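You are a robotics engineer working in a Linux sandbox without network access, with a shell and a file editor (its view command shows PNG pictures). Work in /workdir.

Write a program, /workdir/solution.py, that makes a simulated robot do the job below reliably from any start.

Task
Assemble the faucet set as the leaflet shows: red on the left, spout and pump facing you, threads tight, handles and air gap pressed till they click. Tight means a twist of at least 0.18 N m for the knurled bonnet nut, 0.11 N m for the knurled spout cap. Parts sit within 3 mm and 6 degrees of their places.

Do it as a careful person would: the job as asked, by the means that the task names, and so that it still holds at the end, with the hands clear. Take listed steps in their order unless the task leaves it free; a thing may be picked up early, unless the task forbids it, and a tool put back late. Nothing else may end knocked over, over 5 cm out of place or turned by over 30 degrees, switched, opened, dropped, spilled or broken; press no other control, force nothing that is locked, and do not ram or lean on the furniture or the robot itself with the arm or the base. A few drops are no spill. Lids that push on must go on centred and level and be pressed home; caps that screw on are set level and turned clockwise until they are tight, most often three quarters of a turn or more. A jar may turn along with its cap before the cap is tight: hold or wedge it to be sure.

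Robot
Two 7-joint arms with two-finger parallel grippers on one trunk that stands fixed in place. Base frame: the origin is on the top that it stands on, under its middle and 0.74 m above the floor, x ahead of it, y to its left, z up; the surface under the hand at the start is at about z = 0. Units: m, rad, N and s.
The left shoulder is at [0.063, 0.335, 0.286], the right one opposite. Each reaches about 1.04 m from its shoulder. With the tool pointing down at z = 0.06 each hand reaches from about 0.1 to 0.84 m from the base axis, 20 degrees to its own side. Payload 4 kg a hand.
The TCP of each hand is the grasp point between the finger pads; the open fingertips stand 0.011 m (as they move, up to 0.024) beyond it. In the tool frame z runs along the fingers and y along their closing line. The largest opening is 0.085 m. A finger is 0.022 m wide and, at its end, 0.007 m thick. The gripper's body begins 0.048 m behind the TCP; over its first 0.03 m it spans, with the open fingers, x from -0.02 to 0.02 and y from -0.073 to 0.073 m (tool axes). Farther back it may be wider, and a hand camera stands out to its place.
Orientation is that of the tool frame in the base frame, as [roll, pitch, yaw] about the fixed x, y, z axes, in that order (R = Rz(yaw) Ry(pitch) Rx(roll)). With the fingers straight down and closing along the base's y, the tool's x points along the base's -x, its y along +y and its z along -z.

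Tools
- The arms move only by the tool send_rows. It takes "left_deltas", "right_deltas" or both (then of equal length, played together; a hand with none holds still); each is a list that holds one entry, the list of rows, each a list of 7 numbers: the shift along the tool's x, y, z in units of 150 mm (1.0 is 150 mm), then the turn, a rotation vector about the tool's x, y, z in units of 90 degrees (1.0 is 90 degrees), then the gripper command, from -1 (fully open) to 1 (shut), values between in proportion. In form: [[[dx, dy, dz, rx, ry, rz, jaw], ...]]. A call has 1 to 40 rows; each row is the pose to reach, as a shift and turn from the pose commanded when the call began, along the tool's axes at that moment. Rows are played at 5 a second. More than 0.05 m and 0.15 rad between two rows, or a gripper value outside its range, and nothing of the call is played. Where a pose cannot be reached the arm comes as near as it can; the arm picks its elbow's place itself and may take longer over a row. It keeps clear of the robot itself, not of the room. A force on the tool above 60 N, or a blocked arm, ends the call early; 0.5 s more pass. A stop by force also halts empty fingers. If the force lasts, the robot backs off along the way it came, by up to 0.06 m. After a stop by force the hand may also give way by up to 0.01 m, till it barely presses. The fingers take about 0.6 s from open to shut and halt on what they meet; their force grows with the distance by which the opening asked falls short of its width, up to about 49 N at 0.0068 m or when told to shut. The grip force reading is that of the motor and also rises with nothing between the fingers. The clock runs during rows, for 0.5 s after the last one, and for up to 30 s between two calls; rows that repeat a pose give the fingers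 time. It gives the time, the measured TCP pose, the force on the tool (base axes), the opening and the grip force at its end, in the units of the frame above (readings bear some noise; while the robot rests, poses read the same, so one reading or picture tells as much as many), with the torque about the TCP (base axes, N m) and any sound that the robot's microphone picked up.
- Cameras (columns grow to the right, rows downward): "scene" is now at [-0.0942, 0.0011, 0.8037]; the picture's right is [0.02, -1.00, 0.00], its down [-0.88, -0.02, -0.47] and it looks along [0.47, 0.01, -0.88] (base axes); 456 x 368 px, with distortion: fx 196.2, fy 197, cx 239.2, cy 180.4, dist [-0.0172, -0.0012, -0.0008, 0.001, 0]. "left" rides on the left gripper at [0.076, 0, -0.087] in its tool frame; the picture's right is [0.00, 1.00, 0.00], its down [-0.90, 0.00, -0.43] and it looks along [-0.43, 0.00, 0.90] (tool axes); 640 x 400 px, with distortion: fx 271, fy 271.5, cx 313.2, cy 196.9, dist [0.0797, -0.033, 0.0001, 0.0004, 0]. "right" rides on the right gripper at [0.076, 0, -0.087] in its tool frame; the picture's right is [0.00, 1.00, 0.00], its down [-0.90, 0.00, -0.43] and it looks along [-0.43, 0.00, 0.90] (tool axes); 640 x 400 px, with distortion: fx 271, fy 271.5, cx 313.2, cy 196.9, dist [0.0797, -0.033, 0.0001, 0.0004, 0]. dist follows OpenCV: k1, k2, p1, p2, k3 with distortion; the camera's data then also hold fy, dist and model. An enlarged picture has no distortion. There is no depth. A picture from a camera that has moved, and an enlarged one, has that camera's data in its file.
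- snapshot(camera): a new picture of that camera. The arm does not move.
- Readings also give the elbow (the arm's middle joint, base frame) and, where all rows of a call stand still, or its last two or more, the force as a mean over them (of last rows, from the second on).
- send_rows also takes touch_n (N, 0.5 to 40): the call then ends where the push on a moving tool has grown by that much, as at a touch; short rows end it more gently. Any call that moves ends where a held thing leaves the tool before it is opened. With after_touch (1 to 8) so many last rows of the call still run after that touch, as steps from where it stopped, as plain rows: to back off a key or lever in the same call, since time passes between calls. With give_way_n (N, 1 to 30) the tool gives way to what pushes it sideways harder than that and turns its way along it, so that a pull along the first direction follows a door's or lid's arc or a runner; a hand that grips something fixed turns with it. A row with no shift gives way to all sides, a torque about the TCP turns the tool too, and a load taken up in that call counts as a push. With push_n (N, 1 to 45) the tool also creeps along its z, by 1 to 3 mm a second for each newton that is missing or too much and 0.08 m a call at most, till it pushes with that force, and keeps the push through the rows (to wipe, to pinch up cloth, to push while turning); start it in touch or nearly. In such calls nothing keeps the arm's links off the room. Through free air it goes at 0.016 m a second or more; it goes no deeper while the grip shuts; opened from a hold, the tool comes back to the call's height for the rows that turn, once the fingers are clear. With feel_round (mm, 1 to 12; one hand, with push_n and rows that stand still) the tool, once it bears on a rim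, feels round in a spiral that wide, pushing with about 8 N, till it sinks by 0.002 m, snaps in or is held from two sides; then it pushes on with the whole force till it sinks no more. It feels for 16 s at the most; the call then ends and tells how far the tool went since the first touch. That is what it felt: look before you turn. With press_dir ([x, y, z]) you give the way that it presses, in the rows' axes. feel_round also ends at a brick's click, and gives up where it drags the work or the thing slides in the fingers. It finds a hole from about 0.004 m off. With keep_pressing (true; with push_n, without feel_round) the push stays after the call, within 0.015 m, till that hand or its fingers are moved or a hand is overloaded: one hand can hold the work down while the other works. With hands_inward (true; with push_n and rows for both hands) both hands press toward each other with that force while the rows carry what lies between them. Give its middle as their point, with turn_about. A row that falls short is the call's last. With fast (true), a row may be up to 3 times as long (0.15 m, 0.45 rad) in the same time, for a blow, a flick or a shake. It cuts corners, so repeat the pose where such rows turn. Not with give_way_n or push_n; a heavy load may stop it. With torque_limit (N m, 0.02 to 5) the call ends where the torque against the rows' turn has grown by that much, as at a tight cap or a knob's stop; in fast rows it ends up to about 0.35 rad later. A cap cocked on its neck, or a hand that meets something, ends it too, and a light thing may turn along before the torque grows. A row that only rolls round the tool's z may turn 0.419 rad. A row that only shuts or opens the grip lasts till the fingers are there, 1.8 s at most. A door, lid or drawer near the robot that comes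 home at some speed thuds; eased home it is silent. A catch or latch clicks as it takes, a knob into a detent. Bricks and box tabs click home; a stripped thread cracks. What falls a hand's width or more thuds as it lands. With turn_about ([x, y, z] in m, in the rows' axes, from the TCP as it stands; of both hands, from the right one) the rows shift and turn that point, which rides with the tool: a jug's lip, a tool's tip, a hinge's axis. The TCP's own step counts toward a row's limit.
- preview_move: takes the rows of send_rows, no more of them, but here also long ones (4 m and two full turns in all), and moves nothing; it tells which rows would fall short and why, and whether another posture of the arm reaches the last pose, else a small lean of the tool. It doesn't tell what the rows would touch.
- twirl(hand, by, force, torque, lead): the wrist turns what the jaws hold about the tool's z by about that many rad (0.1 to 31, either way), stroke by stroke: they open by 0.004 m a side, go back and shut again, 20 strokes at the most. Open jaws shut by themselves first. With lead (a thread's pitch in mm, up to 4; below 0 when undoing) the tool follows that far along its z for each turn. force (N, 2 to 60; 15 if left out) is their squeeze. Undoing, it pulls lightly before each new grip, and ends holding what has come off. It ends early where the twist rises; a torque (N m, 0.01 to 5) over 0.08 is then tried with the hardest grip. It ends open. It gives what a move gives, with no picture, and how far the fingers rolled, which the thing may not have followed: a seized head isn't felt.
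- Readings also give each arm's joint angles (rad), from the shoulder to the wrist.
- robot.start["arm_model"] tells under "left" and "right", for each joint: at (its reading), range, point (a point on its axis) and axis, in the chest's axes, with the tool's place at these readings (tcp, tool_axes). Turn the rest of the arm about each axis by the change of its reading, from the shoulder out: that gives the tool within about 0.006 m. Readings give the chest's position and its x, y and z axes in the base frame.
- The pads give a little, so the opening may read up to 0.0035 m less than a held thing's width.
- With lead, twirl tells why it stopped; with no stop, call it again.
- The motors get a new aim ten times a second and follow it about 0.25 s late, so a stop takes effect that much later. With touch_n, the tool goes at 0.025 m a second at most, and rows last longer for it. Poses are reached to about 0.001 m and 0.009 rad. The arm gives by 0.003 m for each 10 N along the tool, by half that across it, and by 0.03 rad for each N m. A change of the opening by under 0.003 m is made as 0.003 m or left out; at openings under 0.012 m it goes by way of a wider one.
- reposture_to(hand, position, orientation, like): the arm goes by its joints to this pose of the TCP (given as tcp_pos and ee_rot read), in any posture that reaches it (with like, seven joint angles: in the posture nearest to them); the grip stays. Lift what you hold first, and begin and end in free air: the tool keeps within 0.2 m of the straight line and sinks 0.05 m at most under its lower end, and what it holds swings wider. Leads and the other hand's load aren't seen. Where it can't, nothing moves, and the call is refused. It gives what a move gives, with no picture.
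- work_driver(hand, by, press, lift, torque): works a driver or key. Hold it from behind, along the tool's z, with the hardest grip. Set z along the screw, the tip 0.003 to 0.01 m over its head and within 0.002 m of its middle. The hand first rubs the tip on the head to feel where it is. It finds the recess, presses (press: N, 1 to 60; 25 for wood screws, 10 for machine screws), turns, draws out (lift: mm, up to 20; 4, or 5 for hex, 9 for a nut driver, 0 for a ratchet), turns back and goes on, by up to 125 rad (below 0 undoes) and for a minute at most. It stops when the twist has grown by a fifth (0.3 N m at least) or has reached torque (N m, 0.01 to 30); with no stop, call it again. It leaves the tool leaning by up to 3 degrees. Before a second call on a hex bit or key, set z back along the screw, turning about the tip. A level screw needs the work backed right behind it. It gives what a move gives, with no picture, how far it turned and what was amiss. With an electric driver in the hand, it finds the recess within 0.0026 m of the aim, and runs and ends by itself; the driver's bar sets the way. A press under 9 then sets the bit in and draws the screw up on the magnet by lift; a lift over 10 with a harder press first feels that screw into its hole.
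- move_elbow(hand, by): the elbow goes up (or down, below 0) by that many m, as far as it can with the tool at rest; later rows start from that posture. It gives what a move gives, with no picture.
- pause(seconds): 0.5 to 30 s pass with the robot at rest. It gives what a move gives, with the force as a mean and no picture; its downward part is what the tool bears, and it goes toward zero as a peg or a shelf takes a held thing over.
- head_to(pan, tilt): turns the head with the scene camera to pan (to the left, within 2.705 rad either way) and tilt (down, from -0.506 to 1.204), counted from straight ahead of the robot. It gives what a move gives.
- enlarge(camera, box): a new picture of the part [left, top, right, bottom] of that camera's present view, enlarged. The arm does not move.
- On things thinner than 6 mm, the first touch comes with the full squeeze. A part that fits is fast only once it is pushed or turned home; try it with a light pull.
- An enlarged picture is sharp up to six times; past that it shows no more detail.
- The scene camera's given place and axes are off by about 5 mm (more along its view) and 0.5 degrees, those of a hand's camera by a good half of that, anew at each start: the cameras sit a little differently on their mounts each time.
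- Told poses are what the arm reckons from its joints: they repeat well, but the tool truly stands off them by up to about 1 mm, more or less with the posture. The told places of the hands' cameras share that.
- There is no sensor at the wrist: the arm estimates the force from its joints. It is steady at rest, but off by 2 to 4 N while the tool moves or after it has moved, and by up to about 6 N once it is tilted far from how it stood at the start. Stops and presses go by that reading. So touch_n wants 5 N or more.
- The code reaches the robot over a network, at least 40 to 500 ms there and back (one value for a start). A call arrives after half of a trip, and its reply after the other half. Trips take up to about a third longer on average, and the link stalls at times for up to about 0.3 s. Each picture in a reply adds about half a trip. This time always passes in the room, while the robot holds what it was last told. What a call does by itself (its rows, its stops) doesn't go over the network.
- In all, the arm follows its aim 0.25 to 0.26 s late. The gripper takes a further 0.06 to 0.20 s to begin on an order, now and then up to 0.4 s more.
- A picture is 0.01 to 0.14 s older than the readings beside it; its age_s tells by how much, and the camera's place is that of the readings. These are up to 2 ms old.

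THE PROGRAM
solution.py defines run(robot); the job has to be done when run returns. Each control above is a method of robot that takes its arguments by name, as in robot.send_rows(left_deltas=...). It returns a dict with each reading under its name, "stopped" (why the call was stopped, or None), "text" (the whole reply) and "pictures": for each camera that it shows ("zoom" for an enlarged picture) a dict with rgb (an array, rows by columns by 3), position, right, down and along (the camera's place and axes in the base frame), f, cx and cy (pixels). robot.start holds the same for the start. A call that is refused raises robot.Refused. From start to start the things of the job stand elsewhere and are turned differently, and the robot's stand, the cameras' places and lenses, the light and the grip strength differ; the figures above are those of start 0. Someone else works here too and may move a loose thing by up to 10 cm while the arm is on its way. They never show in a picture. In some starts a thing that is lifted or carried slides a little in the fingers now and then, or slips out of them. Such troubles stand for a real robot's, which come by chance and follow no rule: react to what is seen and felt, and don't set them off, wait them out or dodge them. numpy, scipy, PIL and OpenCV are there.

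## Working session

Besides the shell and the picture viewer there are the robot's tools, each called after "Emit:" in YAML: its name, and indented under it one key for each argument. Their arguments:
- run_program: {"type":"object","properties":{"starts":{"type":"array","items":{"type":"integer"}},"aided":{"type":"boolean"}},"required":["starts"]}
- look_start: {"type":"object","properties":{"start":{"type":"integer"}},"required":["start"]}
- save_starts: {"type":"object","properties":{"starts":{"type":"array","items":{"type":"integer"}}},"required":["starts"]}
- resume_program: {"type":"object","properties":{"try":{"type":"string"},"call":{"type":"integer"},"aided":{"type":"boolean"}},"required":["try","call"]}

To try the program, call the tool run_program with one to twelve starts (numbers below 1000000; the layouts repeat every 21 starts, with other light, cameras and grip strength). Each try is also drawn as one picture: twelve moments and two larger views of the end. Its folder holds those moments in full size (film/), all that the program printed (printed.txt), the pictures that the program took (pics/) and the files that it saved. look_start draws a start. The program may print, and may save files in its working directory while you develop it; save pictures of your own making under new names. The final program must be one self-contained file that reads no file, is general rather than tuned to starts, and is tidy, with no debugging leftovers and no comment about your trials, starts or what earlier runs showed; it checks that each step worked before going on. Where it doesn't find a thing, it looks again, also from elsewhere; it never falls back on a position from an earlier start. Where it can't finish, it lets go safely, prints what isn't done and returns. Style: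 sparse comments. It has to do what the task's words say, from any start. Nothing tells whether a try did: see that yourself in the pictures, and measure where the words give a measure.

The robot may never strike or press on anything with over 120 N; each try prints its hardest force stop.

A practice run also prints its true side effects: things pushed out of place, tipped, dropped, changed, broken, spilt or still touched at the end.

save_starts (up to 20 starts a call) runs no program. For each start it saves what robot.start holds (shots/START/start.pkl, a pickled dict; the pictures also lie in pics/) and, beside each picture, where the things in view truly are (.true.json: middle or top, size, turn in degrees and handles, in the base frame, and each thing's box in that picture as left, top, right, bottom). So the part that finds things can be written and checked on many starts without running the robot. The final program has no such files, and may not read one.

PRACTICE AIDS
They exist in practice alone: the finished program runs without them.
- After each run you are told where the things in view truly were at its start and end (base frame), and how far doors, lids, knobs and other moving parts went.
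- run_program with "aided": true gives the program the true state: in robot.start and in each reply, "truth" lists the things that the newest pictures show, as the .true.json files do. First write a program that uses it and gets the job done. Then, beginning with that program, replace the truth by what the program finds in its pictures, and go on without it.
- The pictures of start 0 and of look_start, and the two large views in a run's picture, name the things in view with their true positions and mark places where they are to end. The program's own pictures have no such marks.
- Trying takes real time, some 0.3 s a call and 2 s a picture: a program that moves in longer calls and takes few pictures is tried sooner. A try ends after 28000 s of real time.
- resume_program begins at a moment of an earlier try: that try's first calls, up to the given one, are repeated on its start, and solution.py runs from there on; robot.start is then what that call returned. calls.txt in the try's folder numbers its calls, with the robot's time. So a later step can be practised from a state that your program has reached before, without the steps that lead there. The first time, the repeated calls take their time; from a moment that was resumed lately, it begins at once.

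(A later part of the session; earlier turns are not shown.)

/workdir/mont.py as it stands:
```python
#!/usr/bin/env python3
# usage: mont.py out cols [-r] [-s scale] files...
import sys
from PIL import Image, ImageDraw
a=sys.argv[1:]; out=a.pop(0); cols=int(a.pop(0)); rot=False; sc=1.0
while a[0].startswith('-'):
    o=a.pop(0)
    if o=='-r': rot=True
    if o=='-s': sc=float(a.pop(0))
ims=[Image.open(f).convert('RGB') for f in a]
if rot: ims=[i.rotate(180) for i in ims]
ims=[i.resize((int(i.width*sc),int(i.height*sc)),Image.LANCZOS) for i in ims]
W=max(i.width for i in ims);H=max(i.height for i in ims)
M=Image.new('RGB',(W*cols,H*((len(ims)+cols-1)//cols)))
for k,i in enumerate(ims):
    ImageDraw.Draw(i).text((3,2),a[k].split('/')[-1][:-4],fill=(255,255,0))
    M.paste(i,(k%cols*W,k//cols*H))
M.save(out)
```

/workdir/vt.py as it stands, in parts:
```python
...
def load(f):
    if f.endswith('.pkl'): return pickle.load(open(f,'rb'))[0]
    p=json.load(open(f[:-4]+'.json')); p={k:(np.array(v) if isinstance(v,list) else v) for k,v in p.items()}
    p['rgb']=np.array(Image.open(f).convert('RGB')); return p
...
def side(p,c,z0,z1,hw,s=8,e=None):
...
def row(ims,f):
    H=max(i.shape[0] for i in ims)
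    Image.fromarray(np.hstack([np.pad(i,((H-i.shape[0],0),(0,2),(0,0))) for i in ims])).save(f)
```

```bash
cd /workdir; D=$(ls -d runs/* | tail -1); cut -c1-400 $D/printed.txt | sed 's/  */ /g'
```

```text
===== hot cartridge
11 at tcp [414.2 336.2 68.9] F [0. 1.2 1.9] M [ 0. -0.23 0.24] w 0.0299 0.0 | ([0.414, 0.336, 0.032], -65.0, 0, [0.0, 0.064]) 42.6
12 grip tcp [414.1 336.2 69.3] F [0. 1.2 2. ] M [ 0.01 -0.24 0.24] w 0.0088 50.8 | ([0.414, 0.336, 0.032], -65.0, 0, [0.0, 0.064]) 44.2
13 lift tcp [414.1 336.5 250.5] F [-1.6 1.1 -1.4] M [-0.25 -0.25 0.06] w 0.0088 50.6 | ([0.414, 0.336, 0.213], -65.0, 0, [0.181, 0.245]) 46.7
15 over tcp [364.7 99.6 281.4] F [-1.6 1.4 0. ] M [-0.14 -0.37 0.23] w 0.0088 50.8 | ([0.365, 0.1, 0.244], -65.0, 0, [0.212, 0.276]) 50.4
16 above tcp [365.1 99.9 196.4] F [-1.8 0.6 -1.8] M [-0.02 -0.42 0.25] w 0.0088 50.8 | ([0.365, 0.1, 0.159], -64.0, 0, [0.127, 0.191]) 52.4
 > 17 send_rows stopped in row 11 (left hand): the force on the tool changed by as much as was asked; the commanded pose now lies on the row's line, as far along as the tool got
17 touch tcp [365.1 99.7 162.7] F [-1.4 1. 0.3] M [ 0.14 -0.2 0.2 ] w 0.0088 50.9 | ([0.365, 0.1, 0.126], -64.0, 0, [0.094, 0.158]) 55.5
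18 push tcp [365.2 99.5 162.7] F [-3.9 1.1 10.8] M [ 0.12 -0.11 0.25] w 0.0088 50.3 | ([0.366, 0.1, 0.126], -64.0, 0, [0.094, 0.158]) 58.9
19 open tcp [365.2 99.5 162.7] F [0.3 0.6 0.6] M [ 0.13 -0.03 0.2 ] w 0.0244 0.0 | ([0.366, 0.1, 0.126], -64.0, 0, [0.094, 0.158]) 60.8
21 left tcp [365.4 99.6 258.8] F [-2. 0.4 1.4] M [ 0.07 -0.37 0.07] w 0.0244 0.1 | ([0.366, 0.1, 0.126], -64.0, 0, [0.094, 0.158]) 62.5
===== cold cartridge
25 at tcp [ 268.3 -172.4 56.2] F [-0.8 0. 0.6] M [ 0.17 -0.01 -0.17] w 0.0343 0.1 | ([0.268, -0.172, 0.032], -87.0, 0, [0.0, 0.064]) 74.0
26 grip tcp [ 268.3 -172.3 56.7] F [-0.8 -0.1 0.9] M [ 0.17 -0.03 -0.15] w 0.0141 51.0 | ([0.268, -0.172, 0.032], -86.0, 1, [0.0, 0.064]) 75.5
27 lift tcp [ 268.1 -172. 250.3] F [-0.9 0.6 -1.7] M [-0.16 -0.38 -0.18] w 0.0141 50.7 | ([0.268, -0.172, 0.226], -86.0, 1, [0.194, 0.258]) 77.9
29 over tcp [365.7 -99.8 268.5] F [-0.4 -0.3 0.6] M [-0.04 -0.1 -0.14] w 0.0141 50.2 | ([0.365, -0.1, 0.244], -86.0, 1, [0.212, 0.276]) 80.5
30 above tcp [ 364.7 -100.1 183.2] F [-1.3 0. 0.7] M [ 0.15 -0.12 -0.18] w 0.0141 50.7 | ([0.364, -0.1, 0.159], -86.0, 1, [0.126, 0.191]) 82.3
 > 31 send_rows stopped in row 11 (right hand): the force on the tool changed by as much as was asked; the commanded pose now lies on the row's line, as far along as the tool got
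31 touch tcp [365.6 -99.8 150. ] F [-1.3 0.4 0.6] M [-0.02 -0.16 -0.2 ] w 0.0141 50.7 | ([0.365, -0.1, 0.126], -86.0, 0, [0.094, 0.158]) 85.5
32 push tcp [365.6 -99.6 149.9] F [-1.5 -1.1 10.8] M [-0.2 -0.12 -0.2 ] w 0.0141 50.9 | ([0.365, -0.1, 0.126], -86.0, 0, [0.094, 0.158]) 88.8
33 open tcp [365.3 -99.6 149.8] F [-0.6 1. -0.2] M [-0.05 -0.14 -0.25] w 0.0293 0.2 | ([0.365, -0.1, 0.126], -86.0, 0, [0.094, 0.158]) 90.7
35 left tcp [ 365.2 -100.8 245.7] F [-1.3 1.2 -0.3] M [-0.06 -0.1 -0.06] w 0.0293 0.1 | ([0.365, -0.1, 0.126], -86.0, 0, [0.094, 0.158]) 92.4
===== deck plate
39 at tcp [146.8 113.8 22.8] F [-2.1 -0.6 0.2] M [ 0.2 -0.28 -0.02] w 0.0759 0.2 | ([0.157, 0.154, 0.01], -103.0, 0, [0.0, 0.02]) 107.2
40 grip tcp [146.9 113.1 22.7] F [-0.6 -0.1 1.9] M [ 0.45 -0.23 0.07] w 0.0561 50.9 | ([0.157, 0.154, 0.01], -103.0, 0, [0.0, 0.02]) 109.1
41 lift tcp [147.3 113.1 250.2] F [-0.2 1.2 -2.9] M [-0.26 -0.22 0. ] w 0.0561 50.0 | ([0.157, 0.155, 0.238], -103.0, 0, [0.228, 0.248]) 111.9
43 over tcp [365.2 -42.1 249.6] F [-2.3 1.4 -2.3] M [-0.22 -0.48 0.1 ] w 0.0561 51.2 | ([0.365, 0.0, 0.237], -90.0, 0, [0.227, 0.248]) 117.7
44 above tcp [365.1 -42.1 209.6] F [-1.8 0.9 -1.7] M [-0.05 -0.39 0.21] w 0.0561 50.1 | ([0.365, 0.0, 0.197], -90.0, 0, [0.187, 0.207]) 119.2
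 > 45 send_rows stopped in row 29 (left hand): the force on the tool changed by as much as was asked; the commanded pose now lies on the row's line, as far along as the tool got
45 touch tcp [365.5 -42.1 106.9] F [-1.8 0.3 -1.6] M [ 0.01 -0.44 0.1 ] w 0.0561 50.6 | ([0.365, 0.0, 0.094], -90.0, 0, [0.084, 0.104]) 125.9
46 push tcp [365.4 -43. 106.7] F [-3.6 1.7 6.3] M [-0.17 -0.52 -0.03] w 0.0561 50.5 | ([0.365, -0.001, 0.094], -90.0, 0, [0.084, 0.104]) 129.2
47 open tcp [365.2 -43. 107. ] F [-2.2 0.4 1. ] M [ 0.17 -0.38 0.14] w 0.0713 0.0 | ([0.365, -0.001, 0.094], -90.0, 0, [0.084, 0.104]) 131.0
49 left tcp [364.9 -41.8 202.3] F [-1. 0.1 -1.3] M [-0.09 -0.2 0.24] w 0.0713 0.1 | ([0.365, -0.001, 0.094], -90.0, 0, [0.084, 0.104]) 132.7
===== knurled bonnet nut
 > 51 send_rows left hand out of reach, approached as far as the arm can: row 2 (row 2: joint 4, 7 at its end (1 is at the shoulder); short by 0.036 m and 0.0 rad)
 > 52 send_rows left hand out of reach, approached as far as the arm can: row 1 (row 1: joint 4, 7 at its end (1 is at the shoulder); short by 0.014 m and 0.0 rad)
52 at tcp [233.4 411.3 212.6] F [-1.7 1.5 -0.9] M [-0.32 -0.54 0.07] w 0.0612 0.1 | ([0.239, 0.414, 0.009], 8.0, 0, [0.0, 0.018]) 143.7
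53 grip tcp [233.7 411.8 211.7] F [-1.4 -0.1 0.1] M [ 0.07 -0.32 -0.01] w 0.0 39.1 | ([0.239, 0.414, 0.009], 8.0, 0, [0.0, 0.018]) 145.4
 > 54 send_rows left hand out of reach, approached as far as the arm can: row 1 (row 1: joint 4, 7 at its end (1 is at the shoulder); short by 0.021 m and 0.0 rad)
54 lift tcp [233.7 411.8 211.8] F [-1.3 0. 0. ] M [ 0.07 -0.31 -0.02] w 0.0 39.7 | ([0.239, 0.414, 0.009], 8.0, 0, [0.0, 0.018]) 146.5
56 over tcp [370.8 103.1 252.9] F [-0.3 -0.1 -0.5] M [0.33 0.16 0.16] w 0.0 39.6 | ([0.239, 0.414, 0.009], 8.0, 0, [0.0, 0.018]) 159.5
57 above tcp [370.3 103.4 193. ] F [-0.5 -0.2 0.7] M [0.26 0. 0.27] w 0.0 38.8 | ([0.239, 0.414, 0.009], 8.0, 0, [0.0, 0.018]) 161.1
 > 58 send_rows stopped in row 5 (left hand): the force on the tool changed by as much as was asked; the commanded pose now lies on the row's line, as far along as the tool got
58 touch tcp [370.5 103.5 181.7] F [-1.7 1.1 2.5] M [ 0.16 -0.28 0.31] w 0.0 39.1 | ([0.239, 0.414, 0.009], 8.0, 0, [0.0, 0.018]) 163.1
59 open tcp [370.8 103.5 181.9] F [-0.3 -1.9 1.9] M [ 0.5 -0.11 0.17] w 0.0561 0.1 | ([0.239, 0.414, 0.009], 8.0, 0, [0.0, 0.018]) 164.9
61 left tcp [370.7 104. 281.8] F [0.1 2.1 0.2] M [-0.13 0.04 0.16] w 0.0561 0.0 | ([0.239, 0.414, 0.009], 8.0, 0, [0.0, 0.018]) 166.5
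 > 63 send_rows stops so far: 1, the hardest at 67 N | stopped in row 3 (left hand): the force on the tool passed its limit at 67 N (the readings are from after the stop); the commanded pose is now the measured one
 > 64 twirl stops so far: 1, the hardest at 67 N | fingers rolled: 0.0 | strokes: 2 | stopped: the twist at the wrist rose to the torque asked for
64 twirl tcp [371. 99.3 127.8] F [-1.9 0.1 1.8] M [-0.03 -0.36 0.23] w 0.0455 0.1 | ([0.239, 0.414, 0.009], 8.0, 0, [0.0, 0.018]) 184.2
[ 0.635 0.424 -0.005 1.976 0.012 0.735 -0.632]
 > 65 twirl stops so far: 1, the hardest at 67 N | fingers rolled: 0.0 | strokes: 2 | stopped: the twist at the wrist rose to the torque asked for
65 twirl tcp [371.4 99.3 127.8] F [-0.9 1.4 1.4] M [-0.14 -0.13 0.33] w 0.0455 0.1 | ([0.239, 0.414, 0.009], 8.0, 0, [0.0, 0.018]) 196.3
[ 0.632 0.424 -0.009 1.976 0.014 0.733 -0.623]
 > 66 send_rows stops so far: 1, the hardest at 67 N
66 open tcp [371.4 99.3 127.7] F [-0.9 1.4 1.4] M [-0.13 -0.12 0.32] w 0.0568 0.1 | ([0.239, 0.414, 0.009], 8.0, 0, [0.0, 0.018]) 197.6
 > 67 send_rows stops so far: 1, the hardest at 67 N
68 left tcp [371.1 99. 228. ] F [-2. 1.6 -0.5] M [-0.06 -0.26 0.32] w 0.0568 0.1 | ([0.239, 0.414, 0.009], 8.0, 0, [0.0, 0.018]) 199.3
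===== swivel spout
 > 69 reposture_to stops so far: 1, the hardest at 67 N
 > 70 reposture_to stops so far: 1, the hardest at 67 N
 > 71 send_rows stops so far: 1, the hardest at 67 N
 > 72 send_rows stops so far: 1, the hardest at 67 N
72 at tcp [ 520. -384.9 58.9] F [-0.4 1.3 -0.3] M [-0.07 -0.09 -0.05] w 0.0583 0.1 | ([0.436, -0.385, 0.056], -90.0, 3, [0.002, 0.11]) 208.9
 > 73 send_rows stops so far: 1, the hardest at 67 N
73 grip tcp [ 519.8 -385. 58.7] F [-0.4 1.1 -0.3] M [-0.05 -0.09 -0.06] w 0.0381 50.8 | ([0.436, -0.385, 0.056], -90.0, 3, [0.002, 0.11]) 210.9
 > 74 send_rows stops so far: 1, the hardest at 67 N
74 lift tcp [ 519.3 -384.9 270.4] F [ 0. 0.2 -3.6] M [ 0.19 -0.14 -0.18] w 0.0372 45.7 | ([0.5, -0.396, 0.167], -89.0, 88, [0.063, 0.271]) 213.5
 > 76 reposture_to stops so far: 1, the hardest at 67 N
76 over tcp [364.9 -0.3 270.9] F [ 0.2 0. -1.1] M [ 0. -0.36 -0.15] w 0.0367 44.6 | ([0.405, -0.023, 0.175], -100.0, 129, [0.066, 0.285]) 217.9
 > 77 send_rows stops so far: 1, the hardest at 67 N
77 above tcp [363.2 1.3 236.4] F [-4.6 1. 10.4] M [-0.34 0.18 -0.05] w 0.0367 45.3 | ([0.415, -0.021, 0.149], -101.0, 139, [0.046, 0.252]) 219.2
 > 78 send_rows stops so far: 1, the hardest at 67 N | stopped in row 3 (right hand): the force on the tool changed by as much as was asked; the commanded pose now lies on the row's line, as far along as the tool got
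78 touch tcp [363.2 0.7 236.1] F [-1.6 1.6 -1.3] M [-0.04 0.02 -0.18] w 0.0367 44.7 | ([0.415, -0.021, 0.149], -101.0, 139, [0.046, 0.252]) 220.7
 > 79 send_rows stops so far: 1, the hardest at 67 N
79 push tcp [363.2 0.8 236.1] F [-8.4 -0.9 18.7] M [-0.38 0.06 -0.17] w 0.0367 45.1 | ([0.415, -0.021, 0.149], -101.0, 139, [0.045, 0.252]) 224.0
 > 80 send_rows stops so far: 1, the hardest at 67 N
80 open tcp [363.2 0.6 236. ] F [-0.4 1.1 0.1] M [-0.11 -0.03 -0.33] w 0.0532 0.1 | ([0.466, -0.032, 0.054], 15.0, 131, [-0.019, 0.127]) 226.8
 > 81 send_rows stops so far: 1, the hardest at 67 N
82 left tcp [364.2 0.6 326.7] F [-0.6 0.8 -1.3] M [ 0.06 -0.25 -0.16] w 0.0532 0.0 | ([0.466, -0.032, 0.054], 15.0, 131, [-0.019, 0.127]) 228.3
===== knurled spout cap
 > 83 reposture_to stops so far: 1, the hardest at 67 N
 > 84 send_rows stops so far: 1, the hardest at 67 N
 > 85 send_rows stops so far: 1, the hardest at 67 N
85 at tcp [ 326. -494.1 25. ] F [0.6 1. 0.5] M [-0.12 0.03 0.11] w 0.0572 0.0 | ([0.326, -0.494, 0.012], 78.0, 0, [0.0, 0.024]) 237.6
 > 86 send_rows stops so far: 1, the hardest at 67 N
86 grip tcp [ 326.2 -493.9 25.5] F [0.5 1.5 0.2] M [-0.2 0.02 -0.03] w 0.0361 50.5 | ([0.326, -0.494, 0.012], 78.0, 0, [0.0, 0.024]) 239.7
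 > 87 send_rows stops so far: 1, the hardest at 67 N
87 lift tcp [ 325.6 -493.8 250.2] F [-1.4 1.8 -1. ] M [-0.11 -0.33 -0.15] w 0.0361 50.2 | ([0.326, -0.494, 0.237], 78.0, 0, [0.225, 0.249]) 242.3
 > 89 reposture_to stops so far: 1, the hardest at 67 N
89 over tcp [364.8 -0. 309.5] F [-1.2 0.4 -2.4] M [ 0.13 -0.18 -0.08] w 0.0361 50.6 | ([0.365, 0.0, 0.296], 78.0, 0, [0.284, 0.308]) 248.0
 > 90 send_rows stops so far: 1, the hardest at 67 N
90 above tcp [365. 0. 215.1] F [-1.2 1.5 -0.8] M [-0.09 -0.28 0. ] w 0.0361 50.5 | ([0.365, 0.0, 0.202], 78.0, 0, [0.19, 0.214]) 250.0
 > 91 send_rows stops so far: 1, the hardest at 67 N | stopped in row 7 (right hand): the force on the tool changed by as much as was asked; the commanded pose now lies on the row's line, as far along as the tool got
91 touch tcp [364.6 0.2 199. ] F [-1.5 0.6 -0.4] M [ 0.16 -0.16 -0.08] w 0.0361 49.9 | ([0.365, 0.0, 0.186], 77.0, 0, [0.174, 0.198]) 252.2
 > 92 twirl stops so far: 1, the hardest at 67 N | fingers rolled: 15.533 | strokes: 6
92 twirl tcp [365.6 0.1 195.3] F [-1.5 0.6 -1.1] M [ 0.1 -0.18 -0.24] w 0.0539 0.2 | ([0.365, 0.0, 0.182], -94.0, 0, [0.17, 0.194]) 319.5
[ 1.593 0.749 1.337 1.709 -0.768 1.307 -3.058]
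 > 93 twirl stops so far: 1, the hardest at 67 N | fingers rolled: 3.159 | strokes: 4 | stopped: the twist at the wrist rose to the torque asked for
93 twirl tcp [365.1 0.1 195. ] F [-0.5 1.2 -0.5] M [-0.18 -0.33 -0.09] w 0.0537 0.1 | ([0.365, 0.0, 0.181], 78.0, 0, [0.169, 0.193]) 356.7
[ 1.15 0.457 0.476 1.691 -0.239 1.044 -0.648]
 > 94 send_rows stops so far: 1, the hardest at 67 N
94 open tcp [365.1 0.1 194.9] F [-0.4 1.3 -0.6] M [-0.19 -0.3 -0.09] w 0.0537 0.0 | ([0.365, 0.0, 0.181], 78.0, 0, [0.169, 0.193]) 357.8
 > 95 send_rows stops so far: 1, the hardest at 67 N
96 left tcp [364.8 0.1 295.4] F [ 0.5 1.9 -0.4] M [-0.1 0.06 -0.14] w 0.0537 0.1 | ([0.365, 0.0, 0.181], 78.0, 0, [0.169, 0.193]) 359.4
===== hot faucet handle
 > 97 reposture_to stops so far: 1, the hardest at 67 N
 > 98 reposture_to stops so far: 1, the hardest at 67 N
 > 99 send_rows stops so far: 1, the hardest at 67 N
 > 100 send_rows stops so far: 1, the hardest at 67 N
100 at tcp [504.2 200.2 29. ] F [-0.9 0.9 -0.6] M [ 0.1 -0.13 0.36] w 0.0708 0.1 | ([0.504, 0.2, 0.034], 112.0, 0, [0.0, 0.067]) 373.9
 > 101 send_rows stops so far: 1, the hardest at 67 N
101 grip tcp [504.3 200.1 29.4] F [-1.9 1. 1.2] M [ 0.12 -0.34 0.18] w 0.0488 50.3 | ([0.503, 0.2, 0.034], 112.0, 0, [0.0, 0.067]) 376.0
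 > 102 send_rows stops so far: 1, the hardest at 67 N
102 lift tcp [503.7 199.6 250. ] F [-1. 0. 1.] M [ 0.11 -0.2 0.08] w 0.0488 50.3 | ([0.502, 0.2, 0.254], 112.0, 0, [0.22, 0.288]) 378.5
 > 104 reposture_to stops so far: 1, the hardest at 67 N
104 over tcp [364.5 99.8 251. ] F [-2.3 -1.2 -1.4] M [ 0.27 -0.47 0.24] w 0.0488 50.4 | ([0.364, 0.1, 0.255], 90.0, 1, [0.221, 0.289]) 381.4
 > 105 send_rows stops so far: 1, the hardest at 67 N
105 above tcp [364.9 99.9 195.8] F [ 0.1 -0.2 -0.4] M [ 0.08 -0.2 0.09] w 0.0488 50.2 | ([0.364, 0.1, 0.2], 90.0, 1, [0.166, 0.234]) 382.9
 > 106 send_rows stops so far: 1, the hardest at 67 N | stopped in row 17 (left hand): the force on the tool changed by as much as was asked; the commanded pose now lies on the row's line, as far along as the tool got
106 touch tcp [365.4 100.2 135.7] F [-1. 0.7 2.6] M [ 0.05 -0.2 0.3 ] w 0.0488 50.2 | ([0.364, 0.101, 0.14], 90.0, 0, [0.106, 0.173]) 387.2
 > 107 send_rows heard: snap | stops so far: 1, the hardest at 67 N
107 push tcp [366.2 99.4 130. ] F [-6.4 5.6 39.2] M [0.14 0.25 0.2 ] w 0.0488 50.9 | ([0.365, 0.1, 0.139], 90.0, 0, [0.105, 0.172]) 390.6
 > 108 send_rows stops so far: 1, the hardest at 67 N
108 open tcp [365.8 99.2 130. ] F [-0.7 0.5 -0.9] M [ 0.13 -0.22 0.19] w 0.0656 0.1 | ([0.365, 0.1, 0.139], 90.0, 0, [0.105, 0.172]) 392.9
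 > 109 send_rows stops so far: 1, the hardest at 67 N
110 left tcp [364.1 99. 213.4] F [-1.4 0.8 -1.2] M [ 0.05 -0.33 0.14] w 0.0656 0.1 | ([0.365, 0.1, 0.139], 90.0, 0, [0.105, 0.172]) 394.5
===== cold faucet handle
 > 111 reposture_to stops so far: 1, the hardest at 67 N
 > 112 reposture_to stops so far: 1, the hardest at 67 N
 > 113 send_rows stops so far: 1, the hardest at 67 N
 > 114 send_rows stops so far: 1, the hardest at 67 N
114 at tcp [469.5 -67.4 70.6] F [1.7 0.5 2.5] M [-0.04 -0.12 -0.04] w 0.0563 0.0 | ([0.468, -0.083, 0.034], 140.0, 0, [0.0, 0.067]) 408.1
 > 115 send_rows stops so far: 1, the hardest at 67 N
115 grip tcp [467.1 -67.3 69.3] F [-3.6 1.2 0.1] M [-0.12 -0.07 -0.09] w 0.0475 50.8 | ([0.469, -0.083, 0.034], 140.0, 0, [0.0, 0.067]) 410.2
 > 116 send_rows stops so far: 1, the hardest at 67 N
116 lift tcp [468.1 -67.6 250. ] F [-0.5 0.9 -3.7] M [-0.12 -0.09 -0.08] w 0.0475 50.3 | ([0.47, -0.083, 0.214], 140.0, 1, [0.18, 0.248]) 412.6
 > 118 reposture_to stops so far: 1, the hardest at 67 N
118 over tcp [ 365.1 -100.4 290.9] F [ 0.3 1.1 -4.2] M [-0.29 -0.01 -0.12] w 0.0475 49.9 | ([0.357, -0.113, 0.255], 98.0, 1, [0.221, 0.289]) 416.7
 > 119 send_rows stops so far: 1, the hardest at 67 N
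119 above tcp [365. -99.9 235.5] F [ 0.1 0.5 -4.1] M [0.08 0.14 0.11] w 0.0475 50.3 | ([0.356, -0.112, 0.199], 98.0, 1, [0.165, 0.234]) 418.2
 > 120 send_rows stops so far: 1, the hardest at 67 N | stopped in row 12 (right hand): the force on the tool changed by as much as was asked; the commanded pose now lies on the row's line, as far along as the tool got
120 touch tcp [ 364.7 -100.4 198.9] F [-1.2 0.3 -2.9] M [-0.11 -0.14 -0.21] w 0.0475 50.2 | ([0.356, -0.113, 0.163], 99.0, 1, [0.128, 0.197]) 421.4
 > 121 send_rows stops so far: 1, the hardest at 67 N | stopped in row 4 (right hand): the held thing left the tool; the commanded pose is now the measured one
121 push tcp [365.2 -99.1 189.5] F [-0.9 3. -0.4] M [-0.14 -0.17 -0.25] w 0.0187 50.3 | ([0.361, -0.123, 0.151], 170.0, 46, [0.104, 0.198]) 423.0
 > 122 send_rows stops so far: 1, the hardest at 67 N
122 open tcp [ 365.4 -100.1 190.5] F [-0.6 1.6 -1.5] M [-0.1 -0.15 -0.17] w 0.0656 0.1 | ([0.36, -0.122, 0.15], 169.0, 45, [0.105, 0.195]) 425.6
 > 123 send_rows stops so far: 1, the hardest at 67 N
124 left tcp [ 365. -100.9 289.6] F [-1.4 0.3 -1.1] M [ 0. -0.17 -0.35] w 0.0656 0.0 | ([0.36, -0.122, 0.15], 169.0, 45, [0.105, 0.195]) 427.2
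===== air gap cap
 > 125 reposture_to stops so far: 1, the hardest at 67 N
 > 126 reposture_to stops so far: 1, the hardest at 67 N
 > 127 send_rows stops so far: 1, the hardest at 67 N
 > 128 send_rows stops so far: 1, the hardest at 67 N
128 at tcp [570.2 409. 25.4] F [-1.6 -0.8 1.4] M [ 0.21 -0.36 0.13] w 0.0557 0.0 | ([0.57, 0.409, 0.009], 177.0, 0, [0.0, 0.018]) 437.3
 > 129 send_rows stops so far: 1, the hardest at 67 N
129 grip tcp [570.1 409. 25.3] F [-1.6 -0.9 1.5] M [ 0.23 -0.37 0.13] w 0.0348 50.8 | ([0.57, 0.408, 0.009], 177.0, 0, [0.0, 0.018]) 438.9
 > 130 send_rows stops so far: 1, the hardest at 67 N
130 lift tcp [570.2 409.1 280.3] F [-2.2 1. -0.8] M [ 0. -0.42 0.24] w 0.0348 50.2 | ([0.57, 0.409, 0.264], 177.0, 0, [0.255, 0.273]) 442.0
 > 132 reposture_to stops so far: 1, the hardest at 67 N
132 over tcp [ 365. -178. 279.9] F [-0.4 0.2 0.2] M [0.06 0.1 0.13] w 0.0348 51.1 | ([0.365, -0.177, 0.264], 177.0, 0, [0.255, 0.273]) 447.1
 > 133 send_rows heard: thud | stops so far: 1, the hardest at 67 N
133 above tcp [ 372. -179.9 184.7] F [ 1.4 3.2 41.4] M [ 1.31 -0.41 -0.02] w 0.0348 51.1 | ([0.372, -0.179, 0.168], 177.0, 2, [0.158, 0.178]) 449.4
 > 134 send_rows stops so far: 1, the hardest at 67 N | stopped in row 3 (left hand): the force on the tool changed by as much as was asked; the commanded pose now lies on the row's line, as far along as the tool got
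134 touch tcp [ 360.9 -182.7 157.5] F [-1.1 0.8 -0.7] M [-0.08 -0.31 0.26] w 0.0348 50.2 | ([0.361, -0.182, 0.141], 176.0, 1, [0.131, 0.15]) 450.8
 > 135 send_rows stops so far: 1, the hardest at 67 N
135 push tcp [ 362.1 -186.2 154.7] F [-4.7 2.5 40.1] M [ 1.57 -0.34 0.4 ] w 0.0348 50.7 | ([0.363, -0.185, 0.138], 176.0, 3, [0.128, 0.148]) 454.1
 > 136 send_rows stops so far: 1, the hardest at 67 N
136 open tcp [ 362.2 -186.2 154.4] F [-2.3 -0.4 0.1] M [ 0.11 -0.47 0.04] w 0.0495 0.1 | ([0.411, -0.229, 0.019], 73.0, 97, [-0.007, 0.044]) 456.3
 > 137 send_rows stops so far: 1, the hardest at 67 N
138 left tcp [ 362.6 -179.5 227.6] F [-0.2 -0.1 -0.4] M [ 0.28 -0.06 0.16] w 0.0495 0.0 | ([0.442, -0.225, 0.009], -144.0, 180, [0.0, 0.018]) 457.9
===== soap pump collar
 > 139 reposture_to stops so far: 1, the hardest at 67 N
 > 140 send_rows stops so far: 1, the hardest at 67 N
 > 141 send_rows stops so far: 1, the hardest at 67 N
141 at tcp [584.2 285. 40.7] F [-1.8 0.1 0.6] M [ 0.11 -0.39 0.3 ] w 0.0596 0.0 | ([0.584, 0.285, 0.018], -73.0, 0, [0.0, 0.036]) 465.7
 > 142 send_rows stops so far: 1, the hardest at 67 N
142 grip tcp [583.7 285. 40.4] F [-1.3 -0.2 -0.3] M [ 0.2 -0.34 0.26] w 0.04 51.1 | ([0.582, 0.285, 0.018], -73.0, 0, [0.0, 0.036]) 467.8
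 > 143 send_rows stops so far: 1, the hardest at 67 N
143 lift tcp [583.2 285.4 250.4] F [-0.7 -0.4 -1.8] M [ 0.1 -0.04 0.08] w 0.04 51.1 | ([0.582, 0.285, 0.228], -73.0, 0, [0.21, 0.246]) 470.1
 > 145 reposture_to stops so far: 1, the hardest at 67 N
145 over tcp [364.6 178.3 250.6] F [-1.8 0.5 0.4] M [ 0.07 -0.3 0.09] w 0.04 50.2 | ([0.364, 0.179, 0.228], -73.0, 0, [0.21, 0.246]) 473.4
 > 146 send_rows stops so far: 1, the hardest at 67 N
146 above tcp [364.9 178.3 131.5] F [-1.6 0.6 -0.2] M [ 0.15 -0.35 0.3 ] w 0.04 50.6 | ([0.364, 0.179, 0.109], -73.0, 0, [0.091, 0.127]) 475.6
 > 147 send_rows stops so far: 1, the hardest at 67 N | stopped in row 4 (left hand): the force on the tool changed by as much as was asked; the commanded pose now lies on the row's line, as far along as the tool got
147 touch tcp [364.7 178.3 124.3] F [-2.8 0.1 0.5] M [ 0.17 -0.49 0.23] w 0.04 50.2 | ([0.363, 0.179, 0.102], -73.0, 1, [0.084, 0.12]) 477.3
 > 148 send_rows stops so far: 1, the hardest at 67 N
148 push tcp [365.8 178.2 123.6] F [-4. 2.5 18.9] M [ 0.2 -0.13 0.2 ] w 0.04 51.2 | ([0.364, 0.178, 0.102], -73.0, 1, [0.083, 0.12]) 480.6
 > 149 send_rows stops so far: 1, the hardest at 67 N
149 open tcp [365.8 178.1 123.6] F [-1.8 0.5 0.2] M [ 0.02 -0.46 0.18] w 0.0539 0.1 | ([0.368, 0.179, 0.096], -74.0, 12, [0.073, 0.119]) 482.4
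 > 150 send_rows stops so far: 1, the hardest at 67 N
151 left tcp [364.2 178.4 215.7] F [-2. 1. -0.4] M [-0.01 -0.52 0.22] w 0.0539 0.0 | ([0.368, 0.179, 0.096], -74.0, 11, [0.073, 0.118]) 484.1
===== air gap cover
 > 152 reposture_to stops so far: 1, the hardest at 67 N
 > 153 reposture_to stops so far: 1, the hardest at 67 N
 > 154 send_rows stops so far: 1, the hardest at 67 N
 > 155 send_rows stops so far: 1, the hardest at 67 N
155 at tcp [ 404.6 -305.1 42. ] F [-1.3 0.5 -0.1] M [-0.15 -0.14 -0.07] w 0.0625 0.0 | ([0.406, -0.306, 0.023], -61.0, 0, [0.0, 0.046]) 497.8
 > 156 send_rows stops so far: 1, the hardest at 67 N
156 grip tcp [ 404.8 -305. 42.5] F [-1.3 0.5 -0.1] M [-0.13 -0.16 -0.08] w 0.0429 50.4 | ([0.406, -0.305, 0.023], -61.0, 0, [0.0, 0.046]) 499.9
 > 157 send_rows stops so far: 1, the hardest at 67 N
157 lift tcp [ 405. -305.2 250.9] F [-0.9 0.8 -1.5] M [ 0.18 -0.02 0.02] w 0.0429 50.2 | ([0.406, -0.305, 0.231], -61.0, 0, [0.208, 0.255]) 502.3
 > 159 reposture_to stops so far: 1, the hardest at 67 N
159 over tcp [ 365.6 -178.4 249.6] F [-1.4 0.7 -0.8] M [ 0.12 -0.3 -0.02] w 0.0429 50.7 | ([0.366, -0.18, 0.23], -151.0, 0, [0.207, 0.253]) 509.6
 > 160 send_rows stops so far: 1, the hardest at 67 N
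160 above tcp [ 364.9 -178.3 171.7] F [-0.3 -0.1 -0.6] M [ 0.25 -0.04 0. ] w 0.0429 50.3 | ([0.365, -0.18, 0.152], -151.0, 0, [0.129, 0.175]) 511.4
 > 161 send_rows stops so far: 1, the hardest at 67 N | stopped in row 13 (right hand): the force on the tool changed by as much as was asked; the commanded pose now lies on the row's line, as far along as the tool got
161 touch tcp [ 365.5 -177.5 131.9] F [-1.9 1.3 0.7] M [-0.12 -0.06 -0.21] w 0.0429 50.8 | ([0.365, -0.179, 0.113], -151.0, 1, [0.089, 0.136]) 514.8
 > 162 send_rows heard: snap | stops so far: 1, the hardest at 67 N
162 push tcp [ 365.3 -176.5 106.2] F [-8.2 -0.1 41. ] M [ 0. 0.29 -0.02] w 0.0429 48.9 | ([0.365, -0.178, 0.111], -151.0, 0, [0.088, 0.134]) 518.2
 > 163 send_rows stops so far: 1, the hardest at 67 N
163 open tcp [ 364.9 -176.6 106.2] F [-0.5 0.5 -0.1] M [ 0.13 -0.12 -0.03] w 0.0583 0.0 | ([0.365, -0.178, 0.111], -151.0, 0, [0.088, 0.134]) 520.0
 > 164 send_rows stops so far: 1, the hardest at 67 N
165 left tcp [ 364.6 -178.1 190.2] F [-1.1 1. -2.1] M [-0.02 -0.15 -0.02] w 0.0583 0.1 | ([0.365, -0.178, 0.111], -151.0, 0, [0.088, 0.134]) 521.7
===== soap pump
 > 166 reposture_to stops so far: 1, the hardest at 67 N
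 > 167 reposture_to stops so far: 1, the hardest at 67 N
 > 168 send_rows stops so far: 1, the hardest at 67 N
 > 169 send_rows stops so far: 1, the hardest at 67 N
169 at tcp [500.5 385.1 109.1] F [-0.5 0. 0.8] M [ 0.09 -0.02 0.13] w 0.046 0.0 | ([0.47, 0.385, 0.058], -90.0, 0, [0.003, 0.112]) 535.0
 > 170 send_rows stops so far: 1, the hardest at 67 N
170 grip tcp [500.4 385. 109. ] F [-0.4 -0.1 1.3] M [ 0.09 -0.03 0.11] w 0.026 50.9 | ([0.47, 0.385, 0.058], -90.0, 0, [0.003, 0.112]) 536.5
 > 171 send_rows stops so far: 1, the hardest at 67 N
171 lift tcp [500.5 385. 270.4] F [-0.8 0.1 -0.2] M [ 0.12 -0.15 0.09] w 0.026 50.9 | ([0.47, 0.385, 0.219], -90.0, 0, [0.165, 0.274]) 538.9
 > 173 reposture_to stops so far: 1, the hardest at 67 N
173 over tcp [364.9 177.6 270.2] F [-0.5 -1.1 -0.2] M [ 0.23 -0.11 0.31] w 0.026 50.3 | ([0.334, 0.178, 0.219], -90.0, 0, [0.164, 0.273]) 542.3
 > 174 send_rows stops so far: 1, the hardest at 67 N
174 above tcp [365. 178. 220.4] F [-1.7 0.3 -1.1] M [ 0.06 -0.28 0.12] w 0.026 50.6 | ([0.334, 0.178, 0.169], -90.0, 0, [0.115, 0.224]) 543.8
 > 175 send_rows stops so far: 1, the hardest at 67 N | stopped in row 24 (left hand): the force on the tool changed by as much as was asked; the commanded pose now lies on the row's line, as far along as the tool got
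175 touch tcp [365.2 177.8 133. ] F [-3.1 0.4 0.8] M [-0.04 -0.65 0.27] w 0.026 51.1 | ([0.334, 0.178, 0.082], -90.0, 0, [0.027, 0.136]) 549.6
 > 176 send_rows stops so far: 1, the hardest at 67 N
176 push tcp [365.7 177.3 132.9] F [-6.2 3. 18.7] M [-0.07 -0.44 0.32] w 0.026 51.0 | ([0.335, 0.178, 0.082], -90.0, 0, [0.027, 0.136]) 552.9
 > 177 send_rows stops so far: 1, the hardest at 67 N
177 open tcp [366.6 178.3 133.5] F [0.6 4.4 4.1] M [-0.18 -0.08 0.38] w 0.0411 0.2 | ([0.335, 0.178, 0.082], -90.0, 0, [0.027, 0.136]) 554.7
 > 178 send_rows stops so far: 1, the hardest at 67 N
179 left tcp [364.7 178.2 224.4] F [-2.3 1.3 0.6] M [-0.05 -0.35 0.19] w 0.0416 0.0 | ([0.335, 0.178, 0.082], -90.0, 0, [0.027, 0.136]) 556.2
 > 180 reposture_to stops so far: 1, the hardest at 67 N
 > 181 head_to stops so far: 1, the hardest at 67 N
{'name': 'hot cartridge', 'centre': [0.365, 0.1, 0.126], 'size': [0.027, 0.027, 0.064], 'yaw': -65.0, 'tilt': 0, 'foot_top_z': [0.094, 0.158]}
{'name': 'cold cartridge', 'centre': [0.364, -0.1, 0.126], 'size': [0.027, 0.027, 0.064], 'yaw': -76.0, 'tilt': 4, 'foot_top_z': [0.093, 0.159]}
{'name': 'deck plate', 'centre': [0.364, -0.001, 0.094], 'size': [0.26, 0.056, 0.02], 'yaw': -90.0, 'tilt': 0, 'foot_top_z': [0.084, 0.104]}
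{'name': 'swivel spout', 'centre': [0.532, -0.183, 0.015], 'size': [0.038, 0.202, 0.096], 'yaw': 97.0, 'tilt': 90, 'foot_top_z': [-0.009, 0.039]}
{'name': 'soap pump collar', 'centre': [0.365, 0.178, 0.084], 'size': [0.04, 0.038, 0.036], 'yaw': -76.0, 'tilt': 0, 'foot_top_z': [0.066, 0.102]}
{'name': 'soap pump', 'centre': [0.335, 0.178, 0.082], 'size': [0.026, 0.087, 0.109], 'yaw': -90.0, 'tilt': 0, 'foot_top_z': [0.027, 0.136]}
{'name': 'knurled bonnet nut', 'centre': [0.239, 0.414, 0.009], 'size': [0.041, 0.041, 0.018], 'yaw': 8.0, 'tilt': 0, 'foot_top_z': [0.0, 0.018]}
{'name': 'hot faucet handle', 'centre': [0.365, 0.1, 0.139], 'size': [0.058, 0.058, 0.067], 'yaw': 89.0, 'tilt': 0, 'foot_top_z': [0.105, 0.172]}
{'name': 'knurled bonnet nut', 'centre': [0.196, -0.319, 0.009], 'size': [0.041, 0.041, 0.018], 'yaw': 86.0, 'tilt': 0, 'foot_top_z': [0.0, 0.018]}
{'name': 'cold faucet handle', 'centre': [0.337, -0.104, 0.152], 'size': [0.058, 0.058, 0.067], 'yaw': -163.0, 'tilt': 54, 'foot_top_z': [0.106, 0.198]}
{'name': 'knurled spout cap', 'centre': [0.365, 0.0, 0.181], 'size': [0.037, 0.037, 0.024], 'yaw': 78.0, 'tilt': 0, 'foot_top_z': [0.169, 0.193]}
{'name': 'air gap cap', 'centre': [0.442, -0.225, 0.009], 'size': [0.035, 0.035, 0.018], 'yaw': -144.0, 'tilt': 180, 'foot_top_z': [0.0, 0.018]}
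{'name': 'air gap cover', 'centre': [0.365, -0.178, 0.111], 'size': [0.043, 0.043, 0.046], 'yaw': -151.0, 'tilt': 0, 'foot_top_z': [0.088, 0.134]}
{'name': 'pocket screw box', 'centre': [0.5, 0.56, 0.038], 'size': [0.11, 0.07, 0.075], 'yaw': 5.0, 'tilt': 0, 'foot_top_z': [0.0, 0.075]}
{'name': 'cabinet screw box', 'centre': [0.52, -0.56, 0.038], 'size': [0.11, 0.07, 0.075], 'yaw': -6.0, 'tilt': 0, 'foot_top_z': [0.0, 0.075]}
{'name': 'silicone tube', 'centre': [0.72, -0.58, 0.145], 'size': [0.047, 0.047, 0.29], 'yaw': -90.0, 'tilt': 0, 'foot_top_z': [0.0, 0.29]}
```

```bash
cd /workdir
python3 - <<'EOF'
from vt import *
D='runs/007_start1/'
ims=[]
for n,e in (('g_open',[1,0,0]),('g_30',[1,0,0]),('g_side',[1,0,0])):
    p,L,R,_=pickle.load(open(D+n+'.pkl','rb')); c=L[:3,3]
    q=dict(p); q['position']=p['position']-[0,0,c[2]]
    ims.append(side(q,c,-30,190,(-90,90) if n!='g_side' else (-60,130),3.2,np.array(e,float)))
row(ims,'tmp/m.png')
EOF
cd runs/007_start1; ../../mont.py ../../tmp/m2.png 4 -s 0.7 h_*.png p_{cold_cartridge,deck_plate,hot_faucet_handle,soap_pump_collar,knurled_spout_cap,soap_pump,air_gap_cover,hot_cartridge}.png
```

```text
(no output)
```

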